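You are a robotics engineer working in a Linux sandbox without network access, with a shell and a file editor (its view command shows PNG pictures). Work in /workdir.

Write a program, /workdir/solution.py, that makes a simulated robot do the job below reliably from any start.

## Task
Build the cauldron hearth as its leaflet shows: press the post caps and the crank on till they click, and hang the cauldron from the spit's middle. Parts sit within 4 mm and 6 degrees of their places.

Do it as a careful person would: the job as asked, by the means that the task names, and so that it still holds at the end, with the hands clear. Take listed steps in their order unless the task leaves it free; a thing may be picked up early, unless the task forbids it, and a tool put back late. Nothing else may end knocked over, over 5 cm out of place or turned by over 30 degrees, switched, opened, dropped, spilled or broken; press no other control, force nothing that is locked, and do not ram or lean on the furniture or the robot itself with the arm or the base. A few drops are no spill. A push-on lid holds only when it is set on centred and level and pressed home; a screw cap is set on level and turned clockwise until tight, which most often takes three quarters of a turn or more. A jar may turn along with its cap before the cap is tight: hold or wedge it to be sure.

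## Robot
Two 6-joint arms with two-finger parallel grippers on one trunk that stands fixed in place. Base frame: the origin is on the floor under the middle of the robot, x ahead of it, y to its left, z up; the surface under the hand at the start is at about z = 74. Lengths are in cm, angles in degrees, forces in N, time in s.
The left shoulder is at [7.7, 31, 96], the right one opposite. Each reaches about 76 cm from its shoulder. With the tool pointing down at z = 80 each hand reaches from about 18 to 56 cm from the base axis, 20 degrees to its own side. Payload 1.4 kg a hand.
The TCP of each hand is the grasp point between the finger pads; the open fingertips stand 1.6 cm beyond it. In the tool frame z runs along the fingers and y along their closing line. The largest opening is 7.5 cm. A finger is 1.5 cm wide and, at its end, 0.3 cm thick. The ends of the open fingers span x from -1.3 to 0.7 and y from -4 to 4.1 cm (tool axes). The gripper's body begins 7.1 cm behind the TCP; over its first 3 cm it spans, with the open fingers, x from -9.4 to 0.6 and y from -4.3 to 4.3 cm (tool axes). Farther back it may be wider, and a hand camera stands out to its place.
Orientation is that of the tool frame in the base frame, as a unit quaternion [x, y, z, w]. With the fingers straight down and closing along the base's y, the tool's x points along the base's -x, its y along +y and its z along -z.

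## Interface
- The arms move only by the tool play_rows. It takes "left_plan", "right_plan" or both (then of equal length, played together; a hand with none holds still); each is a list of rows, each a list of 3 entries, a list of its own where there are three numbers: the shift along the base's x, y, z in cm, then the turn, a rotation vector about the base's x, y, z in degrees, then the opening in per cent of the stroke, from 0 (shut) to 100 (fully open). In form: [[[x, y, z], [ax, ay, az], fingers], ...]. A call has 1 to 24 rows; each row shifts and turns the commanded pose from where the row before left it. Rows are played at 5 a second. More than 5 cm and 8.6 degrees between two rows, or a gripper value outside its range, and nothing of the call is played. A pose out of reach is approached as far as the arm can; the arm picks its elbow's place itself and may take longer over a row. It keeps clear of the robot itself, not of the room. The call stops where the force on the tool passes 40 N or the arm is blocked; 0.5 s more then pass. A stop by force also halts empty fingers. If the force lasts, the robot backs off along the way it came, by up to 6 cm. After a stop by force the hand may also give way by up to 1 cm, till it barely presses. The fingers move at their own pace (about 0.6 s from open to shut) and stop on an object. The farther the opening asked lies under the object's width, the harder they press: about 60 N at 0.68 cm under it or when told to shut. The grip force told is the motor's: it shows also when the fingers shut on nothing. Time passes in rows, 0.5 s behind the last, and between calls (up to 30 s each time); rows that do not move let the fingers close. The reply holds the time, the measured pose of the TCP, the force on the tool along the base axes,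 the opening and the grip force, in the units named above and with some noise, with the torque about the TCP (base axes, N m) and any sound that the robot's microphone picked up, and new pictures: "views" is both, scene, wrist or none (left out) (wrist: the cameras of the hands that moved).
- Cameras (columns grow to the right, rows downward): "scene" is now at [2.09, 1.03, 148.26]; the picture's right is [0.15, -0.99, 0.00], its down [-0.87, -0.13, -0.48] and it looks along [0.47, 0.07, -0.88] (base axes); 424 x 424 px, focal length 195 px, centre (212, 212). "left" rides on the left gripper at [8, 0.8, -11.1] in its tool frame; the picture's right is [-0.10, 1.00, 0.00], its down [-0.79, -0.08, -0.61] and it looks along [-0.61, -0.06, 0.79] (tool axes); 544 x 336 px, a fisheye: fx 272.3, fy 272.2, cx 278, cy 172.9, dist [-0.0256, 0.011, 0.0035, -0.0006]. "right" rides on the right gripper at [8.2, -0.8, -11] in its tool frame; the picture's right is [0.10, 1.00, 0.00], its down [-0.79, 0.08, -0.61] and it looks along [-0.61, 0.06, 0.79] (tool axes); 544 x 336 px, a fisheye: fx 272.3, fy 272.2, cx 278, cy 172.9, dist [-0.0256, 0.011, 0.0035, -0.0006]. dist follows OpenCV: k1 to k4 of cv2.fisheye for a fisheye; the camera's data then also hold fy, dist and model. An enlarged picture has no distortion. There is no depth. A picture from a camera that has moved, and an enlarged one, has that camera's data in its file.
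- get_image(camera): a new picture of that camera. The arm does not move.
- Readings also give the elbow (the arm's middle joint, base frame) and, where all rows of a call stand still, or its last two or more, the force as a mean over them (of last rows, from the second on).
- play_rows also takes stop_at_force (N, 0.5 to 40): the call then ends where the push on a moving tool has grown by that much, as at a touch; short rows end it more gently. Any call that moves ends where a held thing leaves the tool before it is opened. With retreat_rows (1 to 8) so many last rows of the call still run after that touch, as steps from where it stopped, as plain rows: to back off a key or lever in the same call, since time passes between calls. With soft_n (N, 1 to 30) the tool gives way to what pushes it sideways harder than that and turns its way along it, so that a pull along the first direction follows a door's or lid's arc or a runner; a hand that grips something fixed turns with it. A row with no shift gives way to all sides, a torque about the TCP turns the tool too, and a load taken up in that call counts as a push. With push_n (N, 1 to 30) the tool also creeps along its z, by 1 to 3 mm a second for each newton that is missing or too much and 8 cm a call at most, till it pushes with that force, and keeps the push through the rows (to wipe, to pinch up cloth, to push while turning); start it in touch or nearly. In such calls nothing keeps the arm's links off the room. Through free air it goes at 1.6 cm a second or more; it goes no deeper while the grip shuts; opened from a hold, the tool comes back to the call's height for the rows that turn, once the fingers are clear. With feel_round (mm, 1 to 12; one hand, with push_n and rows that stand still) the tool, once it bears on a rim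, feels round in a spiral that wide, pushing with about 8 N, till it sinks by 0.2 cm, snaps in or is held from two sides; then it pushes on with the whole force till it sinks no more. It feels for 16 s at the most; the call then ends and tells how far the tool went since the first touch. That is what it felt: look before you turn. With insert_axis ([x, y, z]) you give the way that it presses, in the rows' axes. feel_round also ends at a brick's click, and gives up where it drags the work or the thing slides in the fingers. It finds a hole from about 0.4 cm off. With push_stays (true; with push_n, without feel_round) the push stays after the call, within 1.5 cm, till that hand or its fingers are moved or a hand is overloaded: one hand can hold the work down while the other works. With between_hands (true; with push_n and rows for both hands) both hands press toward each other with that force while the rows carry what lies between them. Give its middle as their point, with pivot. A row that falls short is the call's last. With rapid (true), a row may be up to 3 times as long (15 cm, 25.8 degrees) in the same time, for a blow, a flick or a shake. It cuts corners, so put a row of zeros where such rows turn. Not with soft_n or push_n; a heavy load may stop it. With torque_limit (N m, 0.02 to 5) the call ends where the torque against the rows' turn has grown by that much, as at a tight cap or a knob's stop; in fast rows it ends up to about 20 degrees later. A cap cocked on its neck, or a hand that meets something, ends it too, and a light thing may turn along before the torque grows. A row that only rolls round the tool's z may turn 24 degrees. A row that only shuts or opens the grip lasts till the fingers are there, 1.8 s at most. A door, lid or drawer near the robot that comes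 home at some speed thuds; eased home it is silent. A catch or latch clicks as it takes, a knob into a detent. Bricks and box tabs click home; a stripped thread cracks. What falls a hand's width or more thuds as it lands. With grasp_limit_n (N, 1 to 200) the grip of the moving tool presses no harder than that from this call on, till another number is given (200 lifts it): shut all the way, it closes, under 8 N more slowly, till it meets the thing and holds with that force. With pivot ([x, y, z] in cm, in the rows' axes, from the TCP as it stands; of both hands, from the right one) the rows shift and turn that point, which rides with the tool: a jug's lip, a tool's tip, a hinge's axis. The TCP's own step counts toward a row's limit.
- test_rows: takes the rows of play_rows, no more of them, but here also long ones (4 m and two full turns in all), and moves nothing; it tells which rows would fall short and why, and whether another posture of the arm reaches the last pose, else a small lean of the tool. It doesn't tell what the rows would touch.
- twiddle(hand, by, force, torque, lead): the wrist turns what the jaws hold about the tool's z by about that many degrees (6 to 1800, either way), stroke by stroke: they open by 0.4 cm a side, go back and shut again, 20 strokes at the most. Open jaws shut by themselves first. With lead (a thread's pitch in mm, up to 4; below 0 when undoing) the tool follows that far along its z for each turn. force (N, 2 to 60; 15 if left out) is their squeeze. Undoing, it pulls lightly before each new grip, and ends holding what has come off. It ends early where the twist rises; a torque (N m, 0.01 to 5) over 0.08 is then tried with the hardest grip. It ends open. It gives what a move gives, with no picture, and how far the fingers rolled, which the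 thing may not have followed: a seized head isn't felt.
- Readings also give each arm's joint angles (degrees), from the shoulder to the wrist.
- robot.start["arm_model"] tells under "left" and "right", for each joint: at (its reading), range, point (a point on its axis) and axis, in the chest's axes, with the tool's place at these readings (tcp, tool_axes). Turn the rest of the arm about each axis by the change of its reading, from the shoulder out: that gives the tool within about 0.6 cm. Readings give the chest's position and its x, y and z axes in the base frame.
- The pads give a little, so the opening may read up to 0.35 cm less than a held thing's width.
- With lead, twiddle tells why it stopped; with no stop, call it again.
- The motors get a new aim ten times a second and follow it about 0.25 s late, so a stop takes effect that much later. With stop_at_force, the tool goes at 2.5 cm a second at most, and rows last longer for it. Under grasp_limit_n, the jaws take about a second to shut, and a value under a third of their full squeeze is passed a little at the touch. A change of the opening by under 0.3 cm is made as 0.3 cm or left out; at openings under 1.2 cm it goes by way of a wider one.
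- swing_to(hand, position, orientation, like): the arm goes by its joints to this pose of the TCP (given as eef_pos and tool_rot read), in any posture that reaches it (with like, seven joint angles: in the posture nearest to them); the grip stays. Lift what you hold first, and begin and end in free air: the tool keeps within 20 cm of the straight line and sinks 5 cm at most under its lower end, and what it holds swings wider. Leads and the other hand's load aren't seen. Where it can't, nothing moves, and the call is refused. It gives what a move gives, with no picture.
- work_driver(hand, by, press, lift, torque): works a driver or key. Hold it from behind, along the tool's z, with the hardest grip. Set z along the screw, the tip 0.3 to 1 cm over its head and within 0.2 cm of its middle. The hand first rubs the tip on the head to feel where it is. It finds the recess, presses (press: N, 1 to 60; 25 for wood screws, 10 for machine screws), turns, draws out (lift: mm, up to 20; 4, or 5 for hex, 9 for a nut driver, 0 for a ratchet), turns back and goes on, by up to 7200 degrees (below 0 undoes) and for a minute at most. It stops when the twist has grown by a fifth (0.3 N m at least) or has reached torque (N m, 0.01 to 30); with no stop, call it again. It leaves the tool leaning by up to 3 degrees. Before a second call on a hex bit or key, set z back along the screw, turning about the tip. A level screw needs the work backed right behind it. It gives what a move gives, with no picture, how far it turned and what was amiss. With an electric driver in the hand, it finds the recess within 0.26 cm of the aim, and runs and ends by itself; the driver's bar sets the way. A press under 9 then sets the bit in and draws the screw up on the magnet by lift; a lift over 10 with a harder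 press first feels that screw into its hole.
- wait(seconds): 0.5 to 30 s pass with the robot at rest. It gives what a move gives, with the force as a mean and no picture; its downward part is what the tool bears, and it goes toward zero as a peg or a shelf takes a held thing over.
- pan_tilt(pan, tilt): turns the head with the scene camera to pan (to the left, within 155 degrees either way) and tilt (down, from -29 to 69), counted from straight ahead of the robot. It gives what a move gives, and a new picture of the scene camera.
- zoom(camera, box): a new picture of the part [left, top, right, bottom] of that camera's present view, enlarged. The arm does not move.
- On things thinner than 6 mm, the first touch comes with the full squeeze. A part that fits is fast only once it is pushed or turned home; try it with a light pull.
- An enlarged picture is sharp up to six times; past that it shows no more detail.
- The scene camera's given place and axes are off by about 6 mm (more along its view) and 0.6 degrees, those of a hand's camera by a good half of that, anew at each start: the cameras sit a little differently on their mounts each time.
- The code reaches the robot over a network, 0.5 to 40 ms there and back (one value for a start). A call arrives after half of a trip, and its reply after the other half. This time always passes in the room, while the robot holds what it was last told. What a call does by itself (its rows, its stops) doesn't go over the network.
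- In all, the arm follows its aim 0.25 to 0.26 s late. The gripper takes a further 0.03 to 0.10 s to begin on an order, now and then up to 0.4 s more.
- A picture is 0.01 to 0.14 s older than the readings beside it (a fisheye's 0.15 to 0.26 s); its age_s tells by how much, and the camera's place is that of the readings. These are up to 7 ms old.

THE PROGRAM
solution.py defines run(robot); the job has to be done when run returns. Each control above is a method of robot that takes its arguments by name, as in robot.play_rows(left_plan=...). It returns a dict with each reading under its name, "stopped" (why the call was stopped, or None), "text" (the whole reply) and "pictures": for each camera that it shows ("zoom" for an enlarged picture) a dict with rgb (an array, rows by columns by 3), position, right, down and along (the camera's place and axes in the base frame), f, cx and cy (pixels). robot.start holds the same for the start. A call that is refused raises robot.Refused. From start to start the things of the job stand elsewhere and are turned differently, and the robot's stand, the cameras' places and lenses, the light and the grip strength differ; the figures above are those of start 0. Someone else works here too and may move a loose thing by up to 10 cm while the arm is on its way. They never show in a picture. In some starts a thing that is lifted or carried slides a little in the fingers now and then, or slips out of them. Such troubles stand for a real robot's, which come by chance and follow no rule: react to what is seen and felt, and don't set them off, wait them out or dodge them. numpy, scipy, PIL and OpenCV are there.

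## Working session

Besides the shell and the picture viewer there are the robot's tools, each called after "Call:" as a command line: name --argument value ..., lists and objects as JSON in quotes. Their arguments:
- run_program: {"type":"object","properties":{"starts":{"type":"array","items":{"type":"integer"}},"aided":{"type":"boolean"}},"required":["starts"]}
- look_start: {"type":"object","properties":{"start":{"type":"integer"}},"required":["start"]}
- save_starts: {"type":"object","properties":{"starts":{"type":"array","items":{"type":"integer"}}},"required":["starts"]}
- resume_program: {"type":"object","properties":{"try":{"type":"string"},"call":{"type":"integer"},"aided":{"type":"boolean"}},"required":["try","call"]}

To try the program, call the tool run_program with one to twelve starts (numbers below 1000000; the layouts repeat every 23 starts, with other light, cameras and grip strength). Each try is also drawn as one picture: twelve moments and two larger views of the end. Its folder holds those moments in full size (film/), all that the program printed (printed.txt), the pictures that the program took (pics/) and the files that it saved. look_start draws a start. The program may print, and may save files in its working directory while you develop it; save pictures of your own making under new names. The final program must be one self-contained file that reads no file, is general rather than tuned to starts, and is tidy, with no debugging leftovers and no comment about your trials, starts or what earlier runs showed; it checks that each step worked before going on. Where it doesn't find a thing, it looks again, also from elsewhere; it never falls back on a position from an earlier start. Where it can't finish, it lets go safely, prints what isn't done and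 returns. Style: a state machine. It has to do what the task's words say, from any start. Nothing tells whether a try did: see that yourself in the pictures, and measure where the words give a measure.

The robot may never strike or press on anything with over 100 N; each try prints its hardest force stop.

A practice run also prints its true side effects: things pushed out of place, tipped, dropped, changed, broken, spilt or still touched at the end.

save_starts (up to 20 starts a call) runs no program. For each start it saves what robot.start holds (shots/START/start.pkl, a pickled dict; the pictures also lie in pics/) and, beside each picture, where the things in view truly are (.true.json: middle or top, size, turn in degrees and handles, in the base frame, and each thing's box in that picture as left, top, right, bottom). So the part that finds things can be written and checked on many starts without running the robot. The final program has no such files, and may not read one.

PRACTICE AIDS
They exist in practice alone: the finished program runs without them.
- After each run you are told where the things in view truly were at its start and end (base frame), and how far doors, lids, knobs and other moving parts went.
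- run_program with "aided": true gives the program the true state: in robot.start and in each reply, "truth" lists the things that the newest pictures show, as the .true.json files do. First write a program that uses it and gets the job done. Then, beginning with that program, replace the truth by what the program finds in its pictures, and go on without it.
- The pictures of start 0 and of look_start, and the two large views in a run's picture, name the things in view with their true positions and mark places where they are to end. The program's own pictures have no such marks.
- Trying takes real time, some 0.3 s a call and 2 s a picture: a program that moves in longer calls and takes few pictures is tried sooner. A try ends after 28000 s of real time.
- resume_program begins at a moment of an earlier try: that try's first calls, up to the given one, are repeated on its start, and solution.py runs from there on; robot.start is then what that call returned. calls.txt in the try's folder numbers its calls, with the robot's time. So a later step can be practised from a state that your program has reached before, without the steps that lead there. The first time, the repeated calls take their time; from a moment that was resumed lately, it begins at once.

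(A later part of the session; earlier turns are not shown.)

```bash
cd /workdir; cat src/60_arm.py src/65_seats.py
```

```text
# ---------------------------------------------------------------- the arms

class Setback(Exception):
    """A step went wrong; the job takes stock and tries again."""


def camera_pose(picture):
    axes = np.c_[picture["right"], picture["down"], picture["along"]]
    return pose(Rotation.from_matrix(axes).as_matrix(), picture["position"])


# Where a camera looks, in the tool frame, to see past the fingers; and the ways the hand may be turned for it.
PAST_FINGERS = unit((-0.33, 0, 0.94))
GLANCES = np.array([aim(yaw, pitch, roll) for yaw in range(-140, 141, 20) for pitch in range(-15, 61, 15)
                    for roll in range(-30, 31, 15)])

# How far (degrees) each joint trails its command by friction, and for each N m of load.
DRAG = np.array([0.12, 0.3, 0.06, 0.08, 0.14, 0.12])
GIVE = np.degrees(1 / np.array([80, 80, 80, 11, 11, 10]))

# How far a part may slide in the fingers from one look to the next.
SLIDE = spread((0.1, 0.03, 0.1), (0.6, 1.5, 0.6))


class Arm:
    """One arm: where its hand truly is, what it has been told, and what it holds."""

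    def __init__(self, robot, world, name):
        self.robot, self.world, self.name = robot, world, name
        self.side = 1 if name == "left" else -1
        self.chain = Chain(self.side)
        self.lens = {key: robot.start["pictures"][name][key] for key in ("f", "cx", "cy")}
        self.frame_size = np.array(np.shape(robot.start["pictures"][name]["rgb"])[1::-1])
        self.command = self.tool(robot.start)
        mount = inverse(self.command) @ camera_pose(robot.start["pictures"][name])
        self.calibration = Calibration(self.chain, mount)
        self.bias, self.opening = pose(), STROKE
        self.sag, self.heading, self.effort = np.zeros(6), np.zeros(6), np.zeros(3)
        self.held = self.other = None
        self.clicked, self.grip = False, None
        self.read(robot.start)
        self.goal = self.q

    def tool(self, reply):
        return pose(Rotation.from_quat(reply[self.name + "_tool_rot"]).as_matrix(), reply[self.name + "_eef_pos"])

    def read(self, reply):
        self.reading, self.width = self.tool(reply), reply[self.name + "_width"]
        self.force = np.array(reply.get(self.name + "_mean force", reply[self.name + "_ft_force"]))
        self.q = self.chain.inverse(self.reading)
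        self.hand = Frame(self.bias @ self.calibration.truth(self.q))
        if self.held:
            self.held.parent = self.hand

    def is_empty(self):
        """Whether the fingers have shut farther than what they were to grip would let them."""
        return self.width < max(self.grip[0] - 0.6, 0.15)

    def dots(self):
        links, sizes = arm_balls(self.chain, self.q[None])
        return ball_dots(np.r_[links[0], hand_centres(self.hand.T[None], self.width)[0]], np.r_[sizes, BALLS[:, 3]])

    def load(self):
        return carry(self.held.local, self.held.shape.dots[::6]) if self.held else None

    def screens(self, margin):
        half = self.width / 2 + 0.1
        return [Frame(shift(0, y, 0), self.hand, shape, margin) for y, shape in zip((half, -half, 0), PIECES)]

    # -- moving

    def play(self, commands, rest=2, **options):
        """Play commanded poses and some rows at rest."""
        rows, percent = [], float(np.clip(100 * self.opening / STROKE, 0, 100))
        for T in list(commands) + [None] * rest:
            x = np.zeros(6) if T is None else twist(T, self.command)
            self.command = nudge(self.command, x)
            n = int(max(np.linalg.norm(x[:3]) / 4.8, np.degrees(np.linalg.norm(x[3:])) / 8.3)) + 1
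            rows += [[(x[:3] / n).tolist(), np.degrees(x[3:] / n).tolist(), percent]] * n
        for chunk in np.array_split(np.arange(len(rows)), (len(rows) + 23) // 24):
            reply = self.robot.play_rows(**{self.name + "_plan": [rows[i] for i in chunk]}, **options)
            self.read(reply)
            self.clicked |= "snap" in reply["text"] or "click" in reply["text"]
            if reply["stopped"]:
                self.command, self.goal, self.effort = self.chain.forward(self.q + self.sag), self.q, np.zeros(3)
                raise Setback(reply["stopped"])

    def at_ease(self):
        """Learn each joint's sag from how it has followed its command, now that nothing touches the hand."""
        self.sag += 0.6 * (self.goal - self.q)
        self.goal, self.effort = self.q, np.zeros(3)

    def order(self, q, torques=0.0):
        """The command that takes the joints on to a posture, against their friction, if nothing is in the way."""
        if leeway(q) < -2:
            raise Setback("a pose is out of reach")
        self.heading = np.clip(self.heading + (q - self.goal) / 0.15, -1, 1)
        self.goal = q
        return self.chain.forward(q + self.sag + self.heading * DRAG + torques * GIVE)

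    def line(self, poses, step):
        """Commands along straight lines through true poses."""
        commands = []
        for T in poses:
            start = self.bias @ self.calibration.truth(self.goal)
            x = twist(T, start)
            n = int(max(np.linalg.norm(x[:3]), np.degrees(np.linalg.norm(x[3:])) / 2.5) / step) + 1
            way = np.array([nudge(start, x * k / n) for k in range(1, n + 1)])
            commands += map(self.order, self.calibration.posture(inverse(self.bias) @ way))
        return commands

    def glide(self, *poses, step=1.0, **options):
        """Move straight through free air."""
        self.play(self.line(poses, step), 3, **options)
        self.at_ease()

    def settle(self, T, point=(0, 0, 0), within=0.06, way=np.zeros(3)):
        """Glide to a pose, and again till a point of the tool is close enough to its place; less so along a way."""
        for _ in range(5):
            self.glide(T, step=0.6)
            miss = carry(self.hand.T, point) - carry(T, point)
            if np.linalg.norm(miss - 0.7 * way * (miss @ way)) < within:
                break

    def bear(self, point, *stages):
        """Work in touch. Each stage is a pose to aim at, the force with which a point of the tool
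        is to bear on what it meets there, and the rows to take for it."""
        commands, start = [], self.bias @ self.calibration.truth(self.goal)
        for T, force, rows in stages:
            for k in np.arange(1, rows + 1) / rows:
                q = self.calibration.posture(inverse(self.bias) @ nudge(start, k * twist(T, start)))
                commands.append(self.order(q, self.chain.torques(q, point, (1 - k) * self.effort + k * force)))
            start, self.effort = T, force * np.ones(3)
        self.play(commands, 3)

    def relax(self):
        """Stop bearing on anything, and stay."""
        self.bear((0, 0, 0), (self.hand.T, 0, 1 + int(np.linalg.norm(self.effort) / 4)))

    def travel(self, T, margin=2.0):
        """Go to a pose round whatever is in the way."""
        goal, space = self.calibration.posture(T), Space(self, floor=self.world.headroom())
        path = None
        for room in (margin, margin / 2) if leeway(goal) > -1 else ():
            path = space.route(goal, room) if path is None else path
        if path is None:
            raise Setback("no way leads there")
        self.bias = pose()
        self.play([self.order(q) for q in path])
        self.at_ease()

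    def park(self, margin=2.5):
        T = pose(aim(20 * self.side), (26, 42 * self.side, 101))
        if gap(T, self.hand.T)[0] > 4:
            self.travel(T, margin)

    def open(self, width, **options):
        self.opening = min(width, STROKE)
        self.play([], 4, **options)

    # -- looking

    def look(self, point, radius):
        """An enlarged picture of what lies within a radius of a point."""
        camera = Frame(self.calibration.mount, self.hand)
        x, y, z = d = carry(inverse(camera.T), point)
        f, off_axis = self.lens["f"], max(np.hypot(x, y), 1e-6)
        centre = np.array([self.lens["cx"], self.lens["cy"]]) + f * np.arctan2(off_axis, z) * d[:2] / off_axis
        half = int(np.clip(f * np.arctan2(radius, np.linalg.norm(d)), 50, 160))
        left, top = np.clip(centre, half, self.frame_size - half).astype(int) - half
        box = [int(v) for v in (left, top, left + 2 * half, top + 2 * half)]
        picture = self.robot.zoom(camera=self.name, box=box)["pictures"]["zoom"]
        view = View(self.name, picture, camera, self.screens(0.1) + self.other.screens(0.4))
        view.doubt = self.calibration.doubt(self.q)
        return view

    def viewpoints(self, point, distances, margin, but=()):
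        """Poses from which the camera sees a point, the camera's places, and what speaks against each."""
        eye = self.calibration.mount[:3, 3]
        T = np.vstack([pose(GLANCES, point - GLANCES @ (eye + d * PAST_FINGERS)) for d in distances])
        space, eyes = Space(self, alone=True, floor=self.world.headroom()), carry(T, eye)
        cost = space.cost(T, self.width, margin, self.load())
        live = np.isfinite(cost)
        cost[live] += 12 * Space(self, but, alone=True).screened(eyes[live], point, 1.5)
        cost[live] += np.abs(self.calibration.posture(T[live]) - self.q).max(1) / 100
        return T, eyes, cost + np.repeat(distances, len(GLANCES)) / 4

    def refine(self, views, parts, slack=0.5):
        """Fit the hand and some parts to views just taken; gives the support of the slab and of each part."""
        things, bodies = self.world.things(), [self.world.slab] + parts
        free = [Free(self.hand, views[0].doubt)] + [Free(part, part.doubt) for part in parts]
        for body, variable in zip(bodies, free):
            edges = Edges(views[0], body, things)
            if len(edges) > 25:
                reach = slack * views[0].f / np.linalg.norm(edges.world.mean(0) - views[0].camera.T[:3, 3])
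                take_shift([edges], best_shift([edges], reach), variable)
        edges = fit([(view, body) for body in bodies for view in views], free, things, (12, 8, 5, 3, 3))
        self.bias = self.hand.T @ inverse(self.calibration.truth(self.q))
        for part, variable in zip(parts, free[1:]):
            drift = about(SLIDE, part.local[:3, 3]) if part is self.held else spread(0.05, 0.3)
            part.doubt = variable.covariance + drift
        return [support([e for e in edges if e.body is body]) for body in bodies]

    def refit(self, views, part, guesses, doubt):
        """Fit a part from each of several guesses at its pose and keep the best; gives its support."""
        things, fits = self.world.things(), []
        for part.T in guesses:
            free = Free(part, doubt)
            edges = [Edges(views[-1], part, things)]
            take_shift(edges, best_shift(edges, 27), free)
            edges = fit([(view, part) for view in views], [free], things, (12, 8, 5, 3), 150)
            fits.append((support(edges), part.local, free.covariance + spread(0.1, 1)))
        backing, part.local, part.doubt = max(fits, key=lambda f: f[0])
        return backing

    def regain(self, views, before):
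        """Find the held part again after it has slid far in the fingers; gives its support."""
        pad = shift(0, 0, 0.7)
        guesses = [self.hand.T @ pad @ pose(turn(EY, degrees), (0, 0, outward)) @ inverse(pad) @ before
                   for degrees in (0, 7, -7, 15, -15, 25, -25, 37, -37, 50, -50) for outward in (0, 0.7)]
        return self.refit(views, self.held, guesses, about(spread((0.4, 0.05, 0.4), (3, 6, 3)), before[:3, 3]))

    def calibrate(self):
        """Look at the slab from many postures and learn how the readings differ from the truth."""
        slab, calibration = self.world.slab, self.calibration
        for attempt in range(16):
            known = len(calibration.views)
            if known == 10:
                break
            margin = 5.0 if known < 2 else 3.0
            T, eyes, cost = self.viewpoints(slab.T[:3, 3], [self.world.rng.uniform(22, 28) + 3 * (known < 2)], margin)
            cost[(eyes - slab.T[:3, 3])[:, 2] < 15] = np.inf
            choice = self.world.rng.permutation(np.flatnonzero(cost < cost.min() + (0.3 if known < 2 else 2.5)))[:60]
            postures = calibration.posture(T[choice])
            news = [calibration.novelty(q) - np.abs(q - self.q).max() / 150 for q in postures]
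            self.travel(T[choice[np.argmax(news)]], margin - 1)
            view = self.look(slab.T[:3, 3], 12)
            given, best = view.camera.T, (0.6, None, None)
            for roll in (0, -3, 3) if known < 3 else (0,):
                camera = view.camera = Frame(given)
                free = Free(camera, spread(1, 4))
                camera.T = given @ pose(turn(EZ, roll))
                for reach in (60 if known < 5 else 20, 9):
                    edges = [Edges(view, slab, [])]
                    take_shift(edges, best_shift(edges, reach), free)
                edges = fit([(view, slab)], [free], self.world.things(), (12, 9, 7, 5, 3, 2), 600)
                best = max(best, (support(edges), camera.T, free.covariance), key=lambda b: b[0])
            if best[1] is not None:
                calibration.learn(self.q, best[1], best[2] / 2)
                self.hand = Frame(calibration.truth(self.q))
        return len(calibration.views) > 5


# ---------------------------------------------------------------- where the parts belong

class Seat:
    """A part's place in the model.

    The part comes in along way (in its own axes). Its tip meets the opening when it has depth left to go;
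    it is carried there from stand_off short of its place and pushed in with push newtons. turns are the
    angles about its own z at which it may be put on, each with its drawback. lows are the sides that may
    lead when it has to enter leaning. The seat yields by give before it resists. play is how far the part can
    shift (cm) and turn (degrees) in its place."""

    def __init__(self, kind, base, local, depth, stand_off, way=-EZ, tip=(0, 0, 0), push=3.0, clicks=False,
                 turns=((0, 0.0),), lows=(), give=0.0, play=((0.1, 0.1, 0.03), (0.5, 0.5, 1))):
        self.kind, self.base, self.local, self.part = kind, base, local, None
        self.turns, self.turn, self.lows = turns, 0, np.reshape(lows, (-1, 3))
        self.depth, self.stand_off, self.push, self.clicks = depth, stand_off, push, clicks
        self.entry = depth - min(0.45, 0.55 * depth)
        self.local_way, self.tip = np.array(way, float), np.array(tip, float)
        self.give, self.play, self.setbacks, self.clicked = give, play, 0, False

    @property
    def bases(self):
        """The parts that it rests on."""
        return [self.base.part] if isinstance(self.base, Seat) else []

    @property
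    def T(self):
        if not isinstance(self.base, Seat):
            return self.base.T @ self.local
        nominal = self.base.T
        return (self.base.kind.nearest(self.base.part.T, nominal) if self.base.part else nominal) @ self.turned()

    def turned(self):
        return self.local @ pose(turn(EZ, self.turn))

    @property
    def way(self):
        return self.T[:3, :3] @ self.local_way

    def short(self, distance):
        return shift(-distance * self.way) @ self.T

    def course(self):
        """The part's poses from its place outward."""
        return [self.short(d) for d in (0, self.depth, self.stand_off)]

    def watch(self):
        T = self.course()[-2]
        return carry(T, self.tip), self.way, T

    def miss(self, part):
        """How far (cm) a part's tip lies short of its place and beside it, and by how many degrees it is turned."""
        T = self.kind.nearest(part.T, self.T)
        off = carry(self.T, self.tip) - carry(T, self.tip)
        return off @ self.way, np.linalg.norm(np.cross(off, self.way)), gap(T, self.T)[1]

    def has_entered(self, part):
        short, beside, _ = self.miss(part)
        return short < self.entry and beside < 0.35 and abs(part.T[:3, 2] @ self.T[:3, 2]) > 0.98

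    def holds(self, part):
        short, beside, turned = self.miss(part)
        return np.hypot(max(short, 0), beside) < 0.3 and turned < 5

    def guesses(self, part):
        """The poses that a part may have come to once it was let go here."""
        return [part.T, self.kind.nearest(self.T, part.T)]

    def rest(self, part):
        """Keep the estimate of a seated part within the play that it has there."""
        T, (cm, degrees) = self.kind.nearest(self.T, part.T), self.play
        axes, limit = self.T[:3, :3], np.array([cm, np.radians(degrees)])
        part.T = nudge(T, (np.clip(twist(part.T, T).reshape(2, 3) @ axes, -limit, limit) @ axes.T).ravel())
        part.doubt = spread(np.minimum(cm, 0.3), np.minimum(degrees, 5), part.parent.T[:3, :3].T @ axes)

    def costs(self, grips, space):
        """For each grip the least that speaks against it here, and the turn and the twin that go with that."""
        costs = []
        for self.turn, drawback in self.turns:
            costs.append(grips.costs(space, self.course(), LEAVE_SLACK, self.watch()) + drawback)
        best = np.hstack(costs).argmin(1)
        return np.hstack(costs).min(1), np.array(self.turns)[best // costs[0].shape[1], 0], best % costs[0].shape[1]


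class LogSeat(Seat):
    """A log may roll between the pins; the second goes beside the first, the third on both."""

    def __init__(self, kind, slab, below):
        z, depth = (1.91, 0.5) if len(below) == 2 else (0.7, 1.9)
        super().__init__(kind, slab, pose(ALONG_Y, (*WOODPILE, z)), depth, 5.5 - z, way=EY, push=1.0,
                         play=((1.5, 0.05, 1.0), (1, 20, 1)))
        self.below = below

    @property
    def bases(self):
        return [seat.part for seat in self.below]

    @property
    def T(self):
        across = [log.local[0, 3] - WOODPILE[0] for log in self.bases if log]
        x = (0.71, -0.71 * np.sign(sum(across) + 1e-9), sum(across) / 2)[len(self.below)]
        return self.base.T @ shift(x, 0, 0) @ self.local

    def guesses(self, part):
        return [self.base.T @ shift(x, 0, 0) @ self.local for x in (0.7, 0, -0.7)]

    def holds(self, part):
        x, y, z = np.abs(part.local[:3, 3] - self.local[:3, 3])
        return super().holds(part) if self.below else self.miss(part)[2] < 20 and x < 0.9 and np.hypot(y, z) < 0.3


class SpitSeat(Seat):
    """The spit lies in the forks as the posts happen to lean."""

    def __init__(self, kind, slab, posts):
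        super().__init__(kind, slab, pose(ALONG_Y, (RECESS[0], 0, SPIT_HEIGHT)), 1.4, 4.0, way=EY,
                         play=((0.05, 0.03, 0.3), (0.2, 0.4, 1)))
        self.posts = posts

    @property
    def bases(self):
        return [seat.part for seat in self.posts]

    @property
    def T(self):
        nominal = self.base.T @ self.local
        if not all(self.bases):
            return nominal
        left, right = (carry(post.T, (0, 0, SPIT_HEIGHT + HOLE_DEPTH)) for post in self.bases)
        return pose(turn_onto(nominal[:3, 2], left - right) @ nominal[:3, :3], (left + right) / 2)


class CrankSeat(Seat):
    """The right hand puts the crank on, turned as it suits, while the left holds the spit by its knob."""

    def costs(self, grips, space):
        cost, turns, twins = super().costs(grips, space)
        return cost + (np.inf if space.arm.side > 0 else 0), turns, twins

    def guesses(self, part):
        return [part.T @ pose(R) for R in spins(15)]

    def arc(self, part, share):
        """The crank's poses while it is turned for a share of the way till it hangs down."""
        R = self.T[:3, :3].T @ part.T[:3, :3]
        degrees = np.degrees(np.arctan2(R[1, 0], R[0, 0]))
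        return [self.T @ pose(turn(EZ, degrees * (1 - k))) for k in np.linspace(0, share, 7)]


class HookSeat(Seat):
    """The cauldron, held by its hook, is let down beside the spit and drawn up to it."""

    # From the seat outward: the x and z of the spit's axis in the cauldron's frame.
    COURSE = ((0.15, 8.25), (0.4, 7.9), (0.9, 7.6), (2.2, 7.6), (4.4, 7.6), (4.4, 4.5), (4.4, -2.0))

    def course(self):
        return [self.T @ shift(-x, 0, HOOK_HEIGHT - z) for x, z in self.COURSE]

    def watch(self):
        return carry(self.T, self.tip), self.way, self.course()[2]


def make_seats(world):
    """The seats in the order of the leaflet's steps."""
    kinds, slab = world.kinds, world.slab

    def on_slab(name, place, z, depth, stand_off, R=np.eye(3), **more):
        return Seat(kinds[name], slab, pose(R, (*place, z)), depth, stand_off, **more)

    def on_spit(sort, name, z, depth, **more):
        return sort(kinds[name], spit, pose(turn(EZ, 90), (0, 0, z)), depth, depth + 2.5, way=EZ, **more)

    logs = []
    for _ in range(3):
        logs.append(LogSeat(kinds["log"], slab, logs[:]))
    corners, rim = rectangle(0.54, 0.72, 0), circle(0.3, 0, 8)
    posts = [on_slab("post", socket, -HOLE_DEPTH, HOLE_DEPTH, 5.0, lows=corners,
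                     play=((0.03, 0.03, 0.02), (0.3, 0.2, 1))) for socket in SOCKETS]
    spit = SpitSeat(kinds["spit"], slab, posts)
    gear = dict(tip=(0, 0, 0.39), push=1.5, give=0.9, play=((0.04, 0.04, 0.3), (2, 2, 1)))
    hook = inverse(pose(ALONG_Y)) @ pose(turn(EZ, 180), (0, 0, -HOOK_HEIGHT))
    return [on_slab("flame", RECESS, -RECESS_DEPTH, RECESS_DEPTH, 4.5),
            on_slab("ring", RECESS, 0, 2.0 - RECESS_DEPTH, 5.5),
            *logs,
            on_slab("toadstool", TOADSTOOL_HOLE, -HOLE_DEPTH, HOLE_DEPTH, 4.5, lows=rim),
            on_slab("pumpkin", PUMPKIN_HOLE, -HOLE_DEPTH, HOLE_DEPTH, 4.5, lows=rim),
            *posts, spit,
            *[Seat(kinds["cap"], post, shift(0, 0, POST_LENGTH - CAP_DEPTH), CAP_DEPTH, 3.5, clicks=True)
              for post in posts],
            on_spit(Seat, "big gear", -9.23, 2.76, **gear),
            on_spit(Seat, "little gear", -10.03, 1.96, **gear),
            on_spit(CrankSeat, "crank", -10.45, 1.15, push=2.5, clicks=True, play=((0.03, 0.03, 0.1), (0.5, 0.5, 5)),
                    turns=[(a, abs(a) / 45) for a in (0, 45, -45, 90, -90, 135, -135)]),
            HookSeat(kinds["cauldron"], spit, hook, 1.0, 4.0, tip=(0, 0, HOOK_HEIGHT), turns=((0, 0.0), (180, 40.0)))]
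```

```bash
cd /workdir; cat src/68_plan.py src/70_search.py; cat lab/dev.py
```

```text
def plan_pick(arms, part, seat, barred):
    """The arm, the grip and its twin with which a part is best taken to its seat; None if there are none.

    barred are the hand poses, in the part's frame, that have been tried in vain."""
    grips, lift = part.kind.grips, [shift(0, 0, h) @ part.T for h in (0, 1.5, 3)]
    picks, places, best = {}, {}, (np.inf, None)
    for arm in arms:
        space = Space(arm, [part], alone=True)
        picks[arm] = grips.costs(space, lift, TAKE_SLACK) + grips.drawbacks[:, None]
        for T in barred:
            picks[arm] += 4 * (np.abs(part.T @ grips.poses - T).max((2, 3)) < 0.6)
        places[arm] = seat.costs(grips, space)[0]
        total = picks[arm].min(1) + places[arm]
        best = min(best, (total.min(), (arm, total.argmin())), key=lambda b: b[0])
    for arm in arms:
        if picks[arm].min() + places[arm.other].min() + PASSING_COST < best[0]:
            passing = Handover(arm, grips, picks[arm].min(1), arm.other, grips, places[arm.other] + grips.drawbacks)
            if passing.cost + PASSING_COST < best[0]:
                best = (passing.cost + PASSING_COST, (arm, passing.give))
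    if best[1] is None:
        return None
    arm, k = best[1]
    return arm, k, picks[arm][k].argmin()


# ---------------------------------------------------------------- finding the parts

class Finder:
    """Finds the slab and the parts with the head's camera, and makes sure of each with a hand's."""

    def __init__(self, robot, world, arms):
        self.robot, self.world, self.arms = robot, world, arms
        self.head = self.camera = None
        self.surveyed = False

    def overview(self):
        """The table as the head sees it, put together from six enlarged pictures."""
        for arm in self.arms:
            arm.park()
        if self.head is None:
            self.head = self.robot.pan_tilt(pan=0, tilt=58)["pictures"]["scene"]
            self.camera = Frame(camera_pose(self.head))
        x, y, z = carry(inverse(camera_pose(self.head)), (46, 6, SLAB_TOP))
        side = np.shape(self.head["rgb"])[0] // 4
        middle = np.array([self.head["cx"], self.head["cy"]]) + self.head["f"] * np.array([x, y]) / z
        left, top = (int(v) for v in np.clip(middle - (1.5 * side, side), 0, (side, 2 * side)))
        tiles = [[self.robot.zoom(camera="scene", box=[u, v, u + side, v + side])["pictures"]["zoom"]
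                  for u in range(left, left + 3 * side, side)] for v in (top, top + side)]
        picture = dict(tiles[0][0], rgb=np.vstack([np.hstack([tile["rgb"] for tile in row]) for row in tiles]))
        return View("scene", picture, self.camera, [s for arm in self.arms for s in arm.screens(1.0)])

    def survey(self):
        """Find the slab and the leaflet, and have a first guess at each loose part."""
        view = self.overview()
        if not self.world.find_slab(view):
            return False
        self.world.colours(view)
        self.world.find_leaflet(view)
        for part in self.world.parts:
            if not part.found:
                guesses = self.guesses(part, view)
                if guesses and guesses[0][0] > 1.2:
                    part.T, part.found = guesses[0][1], True
        return True

    def guesses(self, part, view):
        """Poses at which one view may show a part, with their worth; the best first."""
        colours, guesses = self.world.colours(view, part), []
        for spot in self.world.spots(part, colours)[:5]:
            agreement, edge_support = self.world.locate(part, [colours], spot)
            if agreement > 0.1 and edge_support > 0.3:
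                guesses.append((agreement + 2 * edge_support, part.T))
                if agreement > 0.5 and edge_support > 0.7:
                    break
        return sorted(guesses, key=lambda g: -g[0])

    def peer(self, point, radius, distance, part, before=()):
        """A view of a point from a free hand, from another side than the views before it."""
        best = (np.inf, None, None)
        for arm in self.arms:
            if not arm.held and not (before and before[0].source != arm.name):
                T, eyes, cost = arm.viewpoints(point, distance + np.array([0, 4, 9, 15]), 2.0, [part])
                rays = unit(eyes - point)
                cost += ((np.degrees(np.arcsin(rays[:, 2])) - 52) / 20) ** 2 + 4 * (rays[:, 2] < 0.45)
                for view in before:
                    cost += 8 * np.maximum(rays @ unit(view.camera.T[:3, 3] - point) - 0.5, 0)
                cost += np.linalg.norm(point[:2] - arm.chain.foot[:2]) / 15
                best = min(best, (cost.min(), arm, T[cost.argmin()]), key=lambda b: b[0])
        _, arm, T = best
        if arm is None:
            raise Setback("no hand can look there")
        if not arm.other.held:
            arm.other.park()
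        arm.travel(T)
        return arm.look(point, radius)

    def inspect(self, part):
        """Look at the place of a part from two sides and settle how it lies; tells whether it is there."""
        spot, guess, views = part.middle, part.T, []
        for _ in range(2):
            views.append(self.peer(spot, part.shape.radius + 2.5, 17 + part.shape.radius, part, views))
        agreement, edge_support = self.world.locate(part, [self.world.colours(v, part) for v in views], spot, [guess])
        part.found = part.sure = edge_support > 0.35 and agreement + 2 * edge_support > 1.2
        return part.found

    def confirm(self, seat):
        """Whether a part is still seen in its seat, from one side or another."""
        part, views = seat.part, []
        seated = part.local
        for _ in range(3):
            views.append(self.peer(part.middle, part.shape.radius + 2, 15 + part.shape.radius, part, views))
            arm = next(arm for arm in self.arms if arm.name == views[-1].source)
            part.doubt = spread(0.2, 2)
            there = arm.refine(views[-1:], [part])[1] > 0.55 and seat.holds(part)
            part.local = seated
            seat.rest(part)
            if there:
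                return True
        return False

    def sweep(self):
        """Views of the whole table from the hands, beginning with what the head can't see."""
        points = carry(self.world.slab.T, [(x, y, BOARD_Z) for x in (12, -1, -14) for y in range(-40, 41, 16)])
        around = points[:, None] + circle(4, 1.0, 8)
        unseen = self.overview().hidden(around.reshape(-1, 3), self.world.things()).reshape(len(points), -1).sum(1)
        for point in points[np.argsort(-unseen, kind="stable")]:
            views = []
            for _ in range(2):
                views.append(self.peer(point, 12, 27, None, views))
                yield views[-1]

    def find(self, part):
        """Make sure of a part's pose, wherever it has got to; tells whether that worked."""
        if part.found and self.inspect(part):
            return True
        tried = []
        for view in chain([self.overview()], self.sweep()):
            for worth, part.T in self.guesses(part, view)[:3]:
                if worth > 1.1 and all(np.linalg.norm(part.middle - p) > 1.5 for p in tried):
                    tried.append(part.middle)
                    part.found = True
                    if self.inspect(part):
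                        return True
        return False




# ================= development wrapper (not part of the final program)
import pickle,time,os,traceback,sys
from PIL import Image
np.set_printoptions(precision=2,suppress=True,linewidth=190)
NAME={'flame':'flame light','ring':'fire ring','toadstool':'little toadstool','pumpkin':'little pumpkin','cap':'post cap','cauldron':'hook cauldron','log':'fire log','post':'forked post','spit':'spit bar','big gear':'big spit gear','little gear':'little spit gear','crank':'spit crank'}
class D: n=0;arm=None;truth={};log=[];job=None;pics=0;verbose=1;t0=time.time();state='';ctx='';maps=0
def say(*a,v=1):
    line=' '.join(' '.join(('%.2f'%x if isinstance(x,float) else str(x)) for x in a).replace('[ ','[').replace(' ]',']').split())
    open('full.txt','a').write('%d %s\n'%(D.n,line))
    if v<=D.verbose: __import__('builtins').print(D.n,line)
def print(*a): say(*a,v=0)
class Proxy:
    def __init__(s,r): s._r=r;s.start=r.start;s.Refused=r.Refused
    def __getattr__(s,name):
        def f(**kw):
            r=getattr(s._r,name)(**kw);D.n+=1
            if 'truth' in r: D.truth=r['truth']
            if name=='play_rows':
                extra=[l for l in r['text'].split('\n') if not l.startswith(('left','right','chest','head','time','truth'))]
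                if extra: say('  >',' | '.join(extra)[:260],v=2)
            return r
        return f
def true_of(part):
    t=[t for t in D.truth if t['name']==NAME[part.kind.name]]
    return min(t,key=lambda t:np.linalg.norm(t['centre']-part.middle)) if t else None
def vs_truth(part):
    t=true_of(part)
    if not t: return ''
    w=D.job.world;tilt=angle(part.T[:3,2],EZ)
    e=part.middle+D.off-t['centre'];a=D.job.arm if part.parent is not w.slab else D.arm;r=part.middle-(a.hand.T@a.calibration.mount)[:3,3] if a else EZ
    return 'e %s tilt %.1f/%s ray %.1f%%'%(e,tilt,t['tilt'],100*(e@r)/(r@r))
D.off=np.zeros(3)
def draw(view,edges,size=400):
    k=size/max(view.rgb.shape[:2]);im=cv2.resize((255*(view.rgb/255.)**.8).astype(np.uint8),None,fx=k,fy=k,interpolation=cv2.INTER_AREA)
    for e in edges:
        if e.view is view and len(e):
            good=np.abs(e.miss())<1.5 if hasattr(e,'found') else np.ones(len(e),bool)
            for p,g in zip(e.pixels[::2],good[::2]): cv2.circle(im,tuple(np.round(((p+.5)*k-.5)*16).astype(int)),12,(0,255,255) if g else (255,0,255),-1,cv2.LINE_AA,4)
    cv2.putText(im,'%d %s'%(D.n,D.state),(4,14),0,.45,(255,255,0));return im
def snap(views,bodies):
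    os.makedirs('dbg',exist_ok=True)
    for i,v in enumerate(views):
        E=[Edges(v,b,D.job.world.things()) for b in bodies]
        for e in E:
            if len(e): e.measure(3)
        Image.fromarray(draw(v,E)).save('dbg/%04d_%d.jpg'%(D.n,i),quality=88)
def wrap(cls,name):
    def deco(f):
        old=getattr(cls,name);setattr(cls,name,lambda s,*a,**k:f(old,s,*a,**k))
    return deco
@wrap(Arm,'refine')
def _(old,s,views,parts,*a,**k):
    os.makedirs('see',exist_ok=True);V=[]
    for m in views: v=View.__new__(View);v.__dict__=dict(m.__dict__,tone=None);v.__dict__.pop('light',0);V.append(v)
    if D.truth: dump('see/%04d.pkl'%D.n,(s,V,parts,true_of(parts[0]),D.off,D.state))
    D.arm=s;h,l=s.hand.T.copy(),[p.local.copy() for p in parts];r=old(s,views,parts,*a,**k);snap(views,[s.world.slab]+parts)
    x=twist(parts[0].local,l[0]);j=D.job
    say('  see',parts[0].kind.name,np.array(r),'h %.2f'%gap(s.hand.T,h)[0],'p %.2f %.1f'%gap(parts[0].local,l[0]),vs_truth(parts[0]),v=2);return r
@wrap(Arm,'read')
def _(old,s,r):
    old(s,r);j=D.job
    D.log.append((D.n,s.name,D.state,s.q,s.command,s.force,np.array(r[s.name+'_torque']),s.width))
    if j and D.state=='press' and s is not j.arm: say('   other',twist(s.hand.T,j.anchor)[:3],'F',s.force.round(1),v=3)
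    if j and j.part is not None and s.held is j.part and D.state in('insert','push','press','swing','release','hang'):
        T=j.part.kind.nearest(j.seat.T,j.part.T);x=twist(j.part.T@shift(j.seat.tip),T@shift(j.seat.tip))
        say('   at',x[:3],np.degrees(x[3:]).round(1),'F',s.force.round(1),'w',s.width,v=3)
@wrap(Calibration,'learn')
def _(old,s,q,c,cov):
    x=twist(c,s.truth(q)@s.mount);old(s,q,c,cov);say('  cal',q.round(),x[:3],np.degrees(x[3:]),v=3)
def dump(name,obj):
    class P(pickle.Pickler):
        def persistent_id(s,o):
            if isinstance(o,Proxy) or getattr(o,'__name__','')=='f': return ('robot',)
            if isinstance(o,Kind): return ('kind',o.name)
            for k in D.job.world.kinds.values():
                if o is k.shape: return ('shape',k.name)
            if isinstance(o,type) and o.__name__ in globals() and globals()[o.__name__] is o and o.__module__==Frame.__module__: return ('class',o.__name__)
    with open(name,'wb') as f: P(f).dump(obj)
def load(name,robot,K):
    class U(pickle.Unpickler):
        def persistent_load(s,i): return robot if i[0]=='robot' else K[i[1]] if i[0]=='kind' else K[i[1]].shape if i[0]=='shape' else globals()[i[1]]
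    return U(open(name,'rb')).load()
@wrap(Finder,'inspect')
def _(old,s,part):
    D.keep=[];r=old(s,part);say('inspect',part.kind.name,r,np.array(D.last),part.middle.round(1),vs_truth(part),v=2);return r
@wrap(World,'locate')
def _(old,s,part,maps,spot,*a,**k):
    r=D.last=old(s,part,maps,spot,*a,**k)
    if len(maps)>1:
        snap([m.view for m in maps],[part]);os.makedirs('loc',exist_ok=True);V=[]
        for m in maps: v=View.__new__(View);v.__dict__=dict(m.view.__dict__,tone=None);v.__dict__.pop('light',0);V.append(v)
        dump('loc/%04d.pkl'%D.n,(s,part,V,spot,true_of(part),D.off))
    else: say('  guess',part.kind.name,np.array(r),part.middle.round(1),v=3)
    return r
@wrap(Seat,'miss')
def _(old,s,part):
    D.miss=old(s,part)
    if D.state=='check': say('  miss',np.array(D.miss),v=2)
    return D.miss
_plan=plan_pick
def plan_pick(arms,part,seat,barred):
    r=_plan(arms,part,seat,barred)
    if r: a,k,t=r;G=part.kind.grips;say('plan',part.kind.name,a.name,'w',G.widths[k],'pad',carry(G.poses[k,0],(0,0,.9)).round(1),'z',(part.T@G.poses[k,t])[:3,2].round(1),'off',G.stand_offs[k],v=2)
    return r
def run(robot):
    px=Proxy(robot);D.verbose=CFG.get('v',1)
    if CFG.get('resume'):
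        job,name,D.n,D.off=load(CFG['resume'],px,make_kinds());job.__dict__.pop('recover',0);job.__dict__.pop('report',0);state=getattr(job,CFG.get('state',name))
        fresh=make_seats(job.world)
        for a,b in zip(job.seats,fresh):
            b.part,b.turn=a.part,a.turn
            if a.part: a.part.seat=b
            if job.seat is a: job.seat=b
        job.seats=fresh
        for b in fresh:
            if b.part: b.rest(b.part)
        for k,v in dict(anchor=None,tries=0).items(): job.__dict__.setdefault(k,v)
        job.finder.surveyed=True
        for a in job.arms: a.__dict__.setdefault('grip',None)
    else: job=Job(px);state=job.survey
    D.job=job;os.makedirs('ck',exist_ok=True)
    if 'only' in CFG: job.seats=[s for i,s in enumerate(job.seats) if i in CFG['only']]
    if 'prep' in CFG: state=CFG['prep'](job,state) or state
    def traced(state):
        def f():
            D.state=state.__name__;t=time.time()
            if D.state in CFG.get('stop',()): return None
            if D.state in('choose','inspect','carry','insert','hang','push','recover'): dump('ck/%04d_%s.pkl'%(D.n,D.state),(job,D.state,D.n,D.off))
            nxt=state()
            if D.state=='survey' and D.truth:
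                t0=[t for t in D.truth if t['name']=='spit crank']
                if t0: D.off=np.r_[np.array(t0[0]['centre'][:2])+(1.1,21)-job.world.slab.T[:2,3],0]
            if D.state=='check' and job.part.seat:
                t=true_of(job.part);say('placed',job.part.kind.name,'miss',np.array(D.miss),'true off',(np.array(t['centre'])-D.off-carry(job.seat.T,job.part.shape.centre)).round(1) if t else '','%ds'%(time.time()-D.t0),v=2)
            else: say('-',D.state,'%.0fs'%(time.time()-t),v=2)
            return traced(nxt) if nxt else None
        return f
    job.recover=traced(job.recover)
    job.report=traced(job.report)
    try: job.run(traced(state))
    except Exception: print(traceback.format_exc()[-1200:])
    pickle.dump(D.log,open('log.pkl','wb'));say('end','%ds'%(time.time()-D.t0))
```

```bash
cd /workdir; cat src/80_job.py
```

```text
# ---------------------------------------------------------------- the job

SQUEEZE, LEAN, HARDEST_PUSH, MOST_SETBACKS = 45, 14, 28, 8


class Job:
    """The state machine: each state is a method that returns the next one."""

    def __init__(self, robot):
        self.world = World(make_kinds())
        self.arms = [Arm(robot, self.world, name) for name in ("left", "right")]
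        self.arms[0].other, self.arms[1].other = self.arms[::-1]
        self.finder = Finder(robot, self.world, self.arms)
        self.seats = make_seats(self.world)
        self.seat, self.arm = self.seats[0], self.arms[0]
        self.part = self.anchor = self.passing = None
        self.barred, self.tries = [], 0

    def run(self, state):
        while state:
            try:
                state = state()
            except Setback as setback:
                print("setback:", setback)
                self.seat.setbacks += 1
                state = self.recover if self.seat.setbacks < MOST_SETBACKS + 4 else self.report

    # -- taking stock

    def survey(self):
        if not self.finder.survey():
            raise Setback("the slab isn't to be found")
        return self.calibrate

    def calibrate(self):
        for arm in self.arms:
            arm.other.park()
            if not arm.calibrate():
                raise Setback(f"the {arm.name} hand doesn't see the slab")
        self.finder.surveyed = True
        return self.inspect

    def inspect(self):
        loose = [part for part in self.world.parts if not part.sure]
        for part in sorted(loose, key=lambda p: (not p.found, p.middle[1])):
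            self.finder.find(part)
        return self.choose

    def choose(self):
        empty = [seat for seat in self.seats if not seat.part]
        if not empty:
            return self.review
        self.seat = empty[0]
        spare = [p for p in self.world.parts if p.kind is self.seat.kind and not p.seat]
        self.part = min(spare, key=lambda p: (not p.found, np.linalg.norm(p.middle - self.seat.T[:3, 3])))
        if not self.part.sure and not self.finder.find(self.part):
            raise Setback(f"the {self.part.kind.name} isn't to be found")
        return self.check if self.seat.clicked else self.pick

    # -- taking a part

    def sight(self, arm, parts, point=None, guesses=()):
        """Measure some parts and the hand that looks at them; the first part has to be about where it is thought to be."""
        part, before = parts[0], parts[0].local
        views = [arm.look(part.middle, part.shape.radius + 1.5)]
        if point is not None and np.linalg.norm(point - part.middle) + part.shape.radius > 5:
            views.insert(0, arm.look(point, 3.5))
        if len(guesses):
            arm.refit(views, part, guesses, part.doubt)
        backing = arm.refine(views, parts)[1]
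        if backing < 0.6 and part is arm.held:
            backing = arm.regain(views, before)
        for seated in parts:
            if seated.seat:
                seated.seat.rest(seated)
        if backing < 0.4:
            part.sure = False
            raise Setback(f"the {part.kind.name} isn't where it was")

    def close_in(self, arm, part, grips, k, twin):
        """Go to a part, watching it, and shut the fingers on it."""
        grip, width = grips.poses[k, twin], grips.widths[k]
        arm.open(width + TAKE_SLACK)
        arm.travel(part.T @ grip @ shift(0, 0, -grips.stand_offs[k]))
        phases = [0, *part.kind.phases] if part.kind.round else []
        self.sight(arm, [part], guesses=[part.T @ pose(turn(EZ, a)) for a in phases])
        arm.grip = (width, grips.stand_offs[k])
        arm.glide(part.T @ grip @ shift(0, 0, -grips.stand_offs[k]), part.T @ grip @ shift(0, 0, -2))
        self.sight(arm, [part])
        arm.settle(part.T @ grip @ shift(0, 0, -1.5), within=0.15)
        arm.glide(part.T @ grip, step=0.5, stop_at_force=10)
        arm.open(0, grasp_limit_n=SQUEEZE)
        arm.play([], 3)
        if arm.is_empty() or arm.width > width + 0.3:
            part.sure = False
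            raise Setback(f"the fingers missed the {part.kind.name}")

    def take(self, arm, grips, k, twin):
        """Grip the part; the fingers have drawn it into line with them."""
        part, grip = self.part, grips.poses[k, twin]
        self.close_in(arm, part, grips, k, twin)
        miss = twist(inverse(arm.hand.T) @ part.T @ grip, pose()) * (1, 0, 1, 0, 1, 0)
        part.parent, part.local = arm.hand, nudge(pose(), miss) @ inverse(grip)
        part.doubt = about(spread((0.15, 0.08, 0.15), 2), part.local[:3, 3])
        arm.other.held, arm.held, arm.clicked, self.arm, self.tries = None, part, False, arm, 0

    def let_go(self, arm):
        """Open a hand that has closed in on something, and draw it back."""
        if arm.grip:
            width, stand_off = arm.grip
            arm.relax()
            if arm.held:
                arm.held.attach(self.world.slab)
                arm.held.doubt = spread(0.15, min(2.5, 8 / arm.held.shape.radius))
            arm.held = None
            arm.open(max(width + LEAVE_SLACK, arm.width + 0.4))
            arm.grip = None
            arm.glide(arm.hand.T @ shift(0, 0, -stand_off), step=0.7)

    def pick(self):
        part, seat = self.part, self.seat
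        plan = plan_pick(self.arms, part, seat, self.barred)
        if plan is None:
            part.sure = False
            raise Setback(f"no grip suits the {part.kind.name}")
        arm, k, twin = plan
        arm.other.park()
        self.barred.append(part.T @ part.kind.grips.poses[k, twin])
        self.take(arm, part.kind.grips, k, twin)
        if seat.has_entered(part) and not isinstance(seat, HookSeat):
            return self.steady if isinstance(seat, CrankSeat) else self.push
        arm.glide(shift(0, 0, 3) @ arm.hand.T, step=0.6, stop_at_force=20)
        return self.carry

    def present_grip(self):
        return Grips(self.part.kind, inverse(self.part.local)[None], np.array(self.arm.grip[:1]), np.zeros(1))

    def carry(self):
        arm, seat = self.arm, self.seat
        self.sight(arm, [self.part])
        grips = self.present_grip()
        (cost,), (turned,), (twin,) = seat.costs(grips, Space(arm, alone=True, lenient=True))
        if cost > PASSING_COST + 8:
            takes = self.part.kind.grips
            costs = seat.costs(takes, Space(arm.other, [self.part], alone=True))[0] + takes.drawbacks
            self.passing = Handover(arm, grips, np.zeros(1), arm.other, takes, costs)
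            if self.passing.cost + PASSING_COST < cost:
                return self.hand_over
            if np.isinf(cost):
                self.tries += 2
                raise Setback(f"the {self.part.kind.name} can't be put on as it is held")
        seat.turn = turned
        arm.other.park()
        arm.travel(seat.course()[-1] @ grips.poses[0, twin])
        return {HookSeat: self.hang, CrankSeat: self.steady}.get(type(seat), self.insert)

    def hand_over(self):
        giver, passing = self.arm, self.passing
        giver.travel(passing.offer)
        self.sight(giver, [self.part])
        self.part.doubt = spread(0.3, 1.5)
        self.take(giver.other, passing.takes, *passing.take)
        self.let_go(giver)
        giver.park()
        return self.carry

    def steady(self):
        """The free hand takes the spit by its knob, pointing along it as nearly as it can."""
        arm, (spit,), way = self.arm.other, self.seat.bases, self.seat.way
        grips = spit.kind.grips_at([((0, 0, 9.75), EY, 1.6, 0)])
        cost = grips.costs(Space(arm, [spit]), [spit.T], TAKE_SLACK) + grips.drawbacks[:, None]
        cost += 6 * (spit.T @ grips.poses)[..., :3, 2] @ way
        if np.isinf(cost.min()):
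            raise Setback("the spit's knob is out of reach")
        self.close_in(arm, spit, grips, *np.unravel_index(cost.argmin(), cost.shape))
        self.anchor = arm.hand.T
        return self.push if self.seat.has_entered(self.part) else self.insert

    # -- putting it on

    def aim(self, short, low=None, back=0.0):
        """The hand's pose that has the part so far short of its seat, perhaps leaning toward low and set back."""
        T = self.part.kind.nearest(self.seat.short(short), self.part.T)
        if low is not None:
            tip = carry(T, self.seat.tip)
            T = pose(turn(np.cross(low, self.seat.way), LEAN), tip - back * low) @ shift(-tip) @ T
        return T @ inverse(self.part.local)

    @property
    def tip(self):
        """The point of the part that meets the seat first, in the tool frame."""
        return carry(inverse(self.arm.hand.T) @ self.part.kind.nearest(self.part.T, self.seat.T), self.seat.tip)

    def left_to_go(self):
        return float(self.seat.miss(self.part)[0])

    def engaged(self):
        return self.left_to_go() < self.seat.entry - self.seat.give

    def sight_seat(self):
        self.sight(self.arm, [self.part] + self.seat.bases, self.seat.watch()[0])

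    def lows(self):
        """The sides toward which the part can lean at the opening, the best first."""
        lows = self.seat.lows @ self.seat.T[:3, :3].T
        if not len(lows):
            return []
        hands = np.array([self.aim(self.seat.depth - 0.2, low) for low in lows])
        cost = Space(self.arm, alone=True).cost(hands, self.arm.width, 0.3)
        cost -= 2 * np.abs(unit(lows) @ self.arm.hand.T[:3, 1])
        return [lows[i] for i in np.argsort(cost) if np.isfinite(cost[i])]

    def insert(self):
        arm, seat = self.arm, self.seat
        self.sight_seat()
        lows = self.lows()[:3] or [None]
        for attempt in range(6):
            low = lows[attempt % len(lows)]
            arm.glide(self.aim(seat.depth + 1.3, low, 1))
            for short in (0.7, 0.4):
                self.sight_seat()
                arm.settle(self.aim(seat.depth + short, low, 1), self.tip, 0.1 if low is not None else 0.06, seat.way)
            if low is None:
                self.slip_in(attempt)
            else:
                self.lean_in(low)
            if self.engaged():
                return self.push
            arm.relax()
            arm.glide(shift(-seat.way) @ arm.hand.T)
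            self.sight_seat()
        raise Setback(f"the {self.part.kind.name} doesn't go in")

    def slip_in(self, attempt):
        """Go straight in; if the part is held up, rub it to and fro."""
        arm, way = self.arm, self.seat.way
        inside = self.aim(max(self.seat.depth - 0.7, 0) - self.seat.give)
        arm.bear(self.tip, (inside, 0.5 * way, 5 + int(5 * self.seat.give)))
        sides = circle(2.0, 0, 5, phase=40 * attempt)[[0, 2, 4, 1, 3]] @ turn_onto(EZ, way).T
        for side in [0 * way, *sides]:
            if not self.engaged():
                arm.bear(self.tip, (inside, way + side, 2), (inside, way, 2))

    def lean_in(self, low):
        """Dip the low edge into the opening, slide it up to the wall and stand the part upright."""
        arm, seat, way = self.arm, self.seat, self.seat.way
        side, across = unit(low), unit(np.cross(way, low))
        leaning, upright = self.aim(seat.depth, low), self.aim(seat.depth - 0.3)
        arm.bear(self.tip, (self.aim(seat.depth, low, 1), 0, 2), (self.aim(seat.depth, low, 1), 2.5 * way, 2))
        arm.bear(self.tip, *[(leaning, 2.5 * way + push * side + rub * across, 2)
                             for push, rub in ((1.5, 0), (2.5, 1), (3, -1), (3, 1), (3, -1), (3, 0))])
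        arm.bear(self.tip, (upright, 3.5 * way + 1.5 * side, 8), (self.aim(seat.depth - 0.7), 2.5 * way, 3))

    def push(self):
        """Take the part down to its seat."""
        arm, seat = self.arm, self.seat
        while self.left_to_go() > 0.6 - seat.give:
            before = self.left_to_go()
            arm.bear(self.tip, (self.aim(before - 0.5), 0.5 * seat.push * seat.way, 3))
            if before - self.left_to_go() < 0.15:
                break
        if not seat.give:
            arm.bear(self.tip, (self.aim(max(self.left_to_go() - 0.6, 0)), 0, 3))
            self.sight_seat()
        home = self.aim(max(self.left_to_go() - 0.6, -seat.give))
        arm.bear(self.tip, (home, 0, 2), (home, seat.push * seat.way, 2))
        if seat.give:
            arm.bear(self.tip, (self.aim(min(self.left_to_go() + 0.5, max(self.left_to_go(), 0))), 0, 3))
        return self.press if seat.clicks else self.release

    def press(self):
        """Push harder and harder till the part clicks, then ease off."""
        force = 2
        while force < HARDEST_PUSH and not self.arm.clicked:
            force += 2
            self.bear_on(force, force + 1)
        self.seat.clicked = self.arm.clicked
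        for force in range(force - 2, -3, -3):
            self.bear_on(max(force, 0), max(force - 1, 0))
        return self.release

    def bear_on(self, force, against):
        """Push the part along its way; a hand on the spit's knob pushes against it."""
        arm, other, way = self.arm, self.arm.other, self.seat.way
        arm.bear(self.tip, (self.aim(self.left_to_go()), force * way, 2))
        if other.grip:
            yielded = way * (twist(other.hand.T, self.anchor)[:3] @ way)
            other.bear((0, 0, 0.6), (shift(yielded) @ self.anchor, -against * way - EZ, 2))

    def swing(self):
        """Turn the crank, which is on, till it hangs down."""
        arm, part, grips = self.arm, self.part, self.part.kind.grips
        space = Space(arm, [part])
        for share in (1, 0.5, 0.25):
            arc = self.seat.arc(part, share)
            cost = np.maximum(grips.costs(space, arc, TAKE_SLACK), grips.costs(space, arc[-1:], LEAVE_SLACK))[:, 0]
            if np.isfinite(cost.min()):
                self.take(arm, grips, (cost + np.abs(grips.drawbacks - 1)).argmin(), 0)
                self.sight_seat()
                arm.glide(*[T @ inverse(part.local) for T in self.seat.arc(part, share)[1:]], step=0.6)
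                return self.release
        raise Setback("the crank can't be turned")

    def hang(self):
        """Let the cauldron down beside the spit, and bring its hook round it."""
        for k in range(len(self.seat.COURSE) - 2, -1, -1):
            self.arm.glide(self.seat.course()[k] @ inverse(self.part.local), step=0.6, stop_at_force=12)
            self.sight_seat()
        return self.release

    def release(self):
        self.let_go(self.arm)
        if self.arm.other.grip:
            self.let_go(self.arm.other)
            self.arm.other.park()
        return self.check

    def check(self):
        seat, part = self.seat, self.part
        self.sight(self.arm, [part] + seat.bases, guesses=seat.guesses(part))
        if seat.clicks and not seat.clicked and seat.setbacks < 3:
            raise Setback(f"the {part.kind.name} hasn't clicked")
        if isinstance(seat, CrankSeat) and seat.has_entered(part):
            seat.turn, seat.clicked, self.tries = 0, True, self.tries + 1
            if seat.miss(part)[2] > 3.5:
                return self.swing
        if not seat.holds(part):
            raise Setback(f"the {part.kind.name} doesn't sit right")
        seat.rest(part)
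        seat.part, part.seat, self.barred = part, seat, []
        return self.choose

    # -- setbacks and the end

    def recover(self):
        """After a setback, get the hands free of the work and see what is left to go on with."""
        arm, part, seat = self.arm, self.part, self.seat
        self.tries += 1
        if arm.held:
            arm.play([], 3)
            if arm.is_empty():
                part.attach(self.world.slab)
                part.found = part.sure = False
                arm.held = None
        if arm.held and (seat.clicked or arm.clicked):
            seat.clicked = True
            return self.release
        self.let_go(arm.other)
        if not arm.held:
            self.let_go(arm)
            if not self.finder.surveyed:
                return self.survey if seat.setbacks < 3 else self.finish
            return self.choose if seat.setbacks < MOST_SETBACKS else self.finish
        arm.relax()
        short, beside, _ = seat.miss(part)
        if isinstance(seat, HookSeat):
            course = seat.course()
            k = np.argmin([part.kind.apart(T, part.T) for T in course])
            if part.kind.apart(course[k], part.T) < 1.5:
                arm.glide(*[T @ inverse(part.local) for T in course[k:]], step=0.5)
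        elif short < seat.depth + 1 and beside < 1:
            arm.glide(shift((short - seat.depth - 1.5) * seat.way) @ arm.hand.T, step=0.4, stop_at_force=15)
        return self.carry if self.tries < 2 and seat.setbacks < MOST_SETBACKS else self.set_down

    def set_down(self):
        """Lay the held part on a free spot, to take it anew or to leave it there."""
        arm, part, world, rng = self.arm, self.part, self.world, self.world.rng
        ups = part.kind.ups[rng.integers(len(part.kind.ups), size=2500)]
        R = np.array([turn(EZ, rng.uniform(0, 360)) @ turn_onto(up, EZ) for up in ups])
        spots = carry(world.slab.T, rng.uniform((-15, -30, 0), (6, 30, 0), (len(R), 3)))
        p, oddness = world.drop(part.kind, R, spots - R @ part.shape.centre)
        hands, space = pose(R, p) @ inverse(part.local), Space(arm, alone=True)
        cost = space.cost(hands, arm.width + LEAVE_SLACK, 0.2) + 100 * oddness + 30 * (world.level(spots) > SLAB_TOP - 1)
        cost += np.ptp(world.level(spots[:, None] + circle(part.shape.radius + 1, 0, 8)), axis=1) * 10
        cost += 20 * (space.tree.query(spots + BOARD_Z * EZ)[0] < part.shape.radius + 2)
        best = np.argsort(cost)[:200]
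        cost[best] += space.cost(shift(0, 0, 1.5) @ hands[best], arm.width, 1.0, arm.load())
        best = best[cost[best].argmin()]
        if np.isinf(cost[best]):
            raise Setback(f"there is no room to set the {part.kind.name} down")
        arm.other.park()
        arm.travel(shift(0, 0, 3) @ hands[best])
        arm.glide(shift(0, 0, 0.5) @ hands[best])
        arm.bear((0, 0, 0), (hands[best], -1.5 * EZ, 4))
        self.let_go(arm)
        part.found, part.sure = True, False
        return self.choose if self.seat.setbacks < MOST_SETBACKS else self.finish

    def review(self):
        """Look once more at every part; one that isn't seen in its place has to be put on again."""
        for self.seat in self.seats:
            if not self.finder.confirm(self.seat):
                part, self.seat.part, self.seat.clicked = self.seat.part, None, False
                part.seat, part.sure = None, False
                raise Setback(f"the {part.kind.name} isn't in its place")
        return self.finish

    def finish(self):
        for arm in self.arms:
            arm.park()
        return self.report

    def report(self):
        undone = [seat.kind.name for seat in self.seats if not seat.part]
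        print("not done: " + ", ".join(undone) if undone else "the hearth is built")


def run(robot):
    job = Job(robot)
    job.run(job.survey)
```

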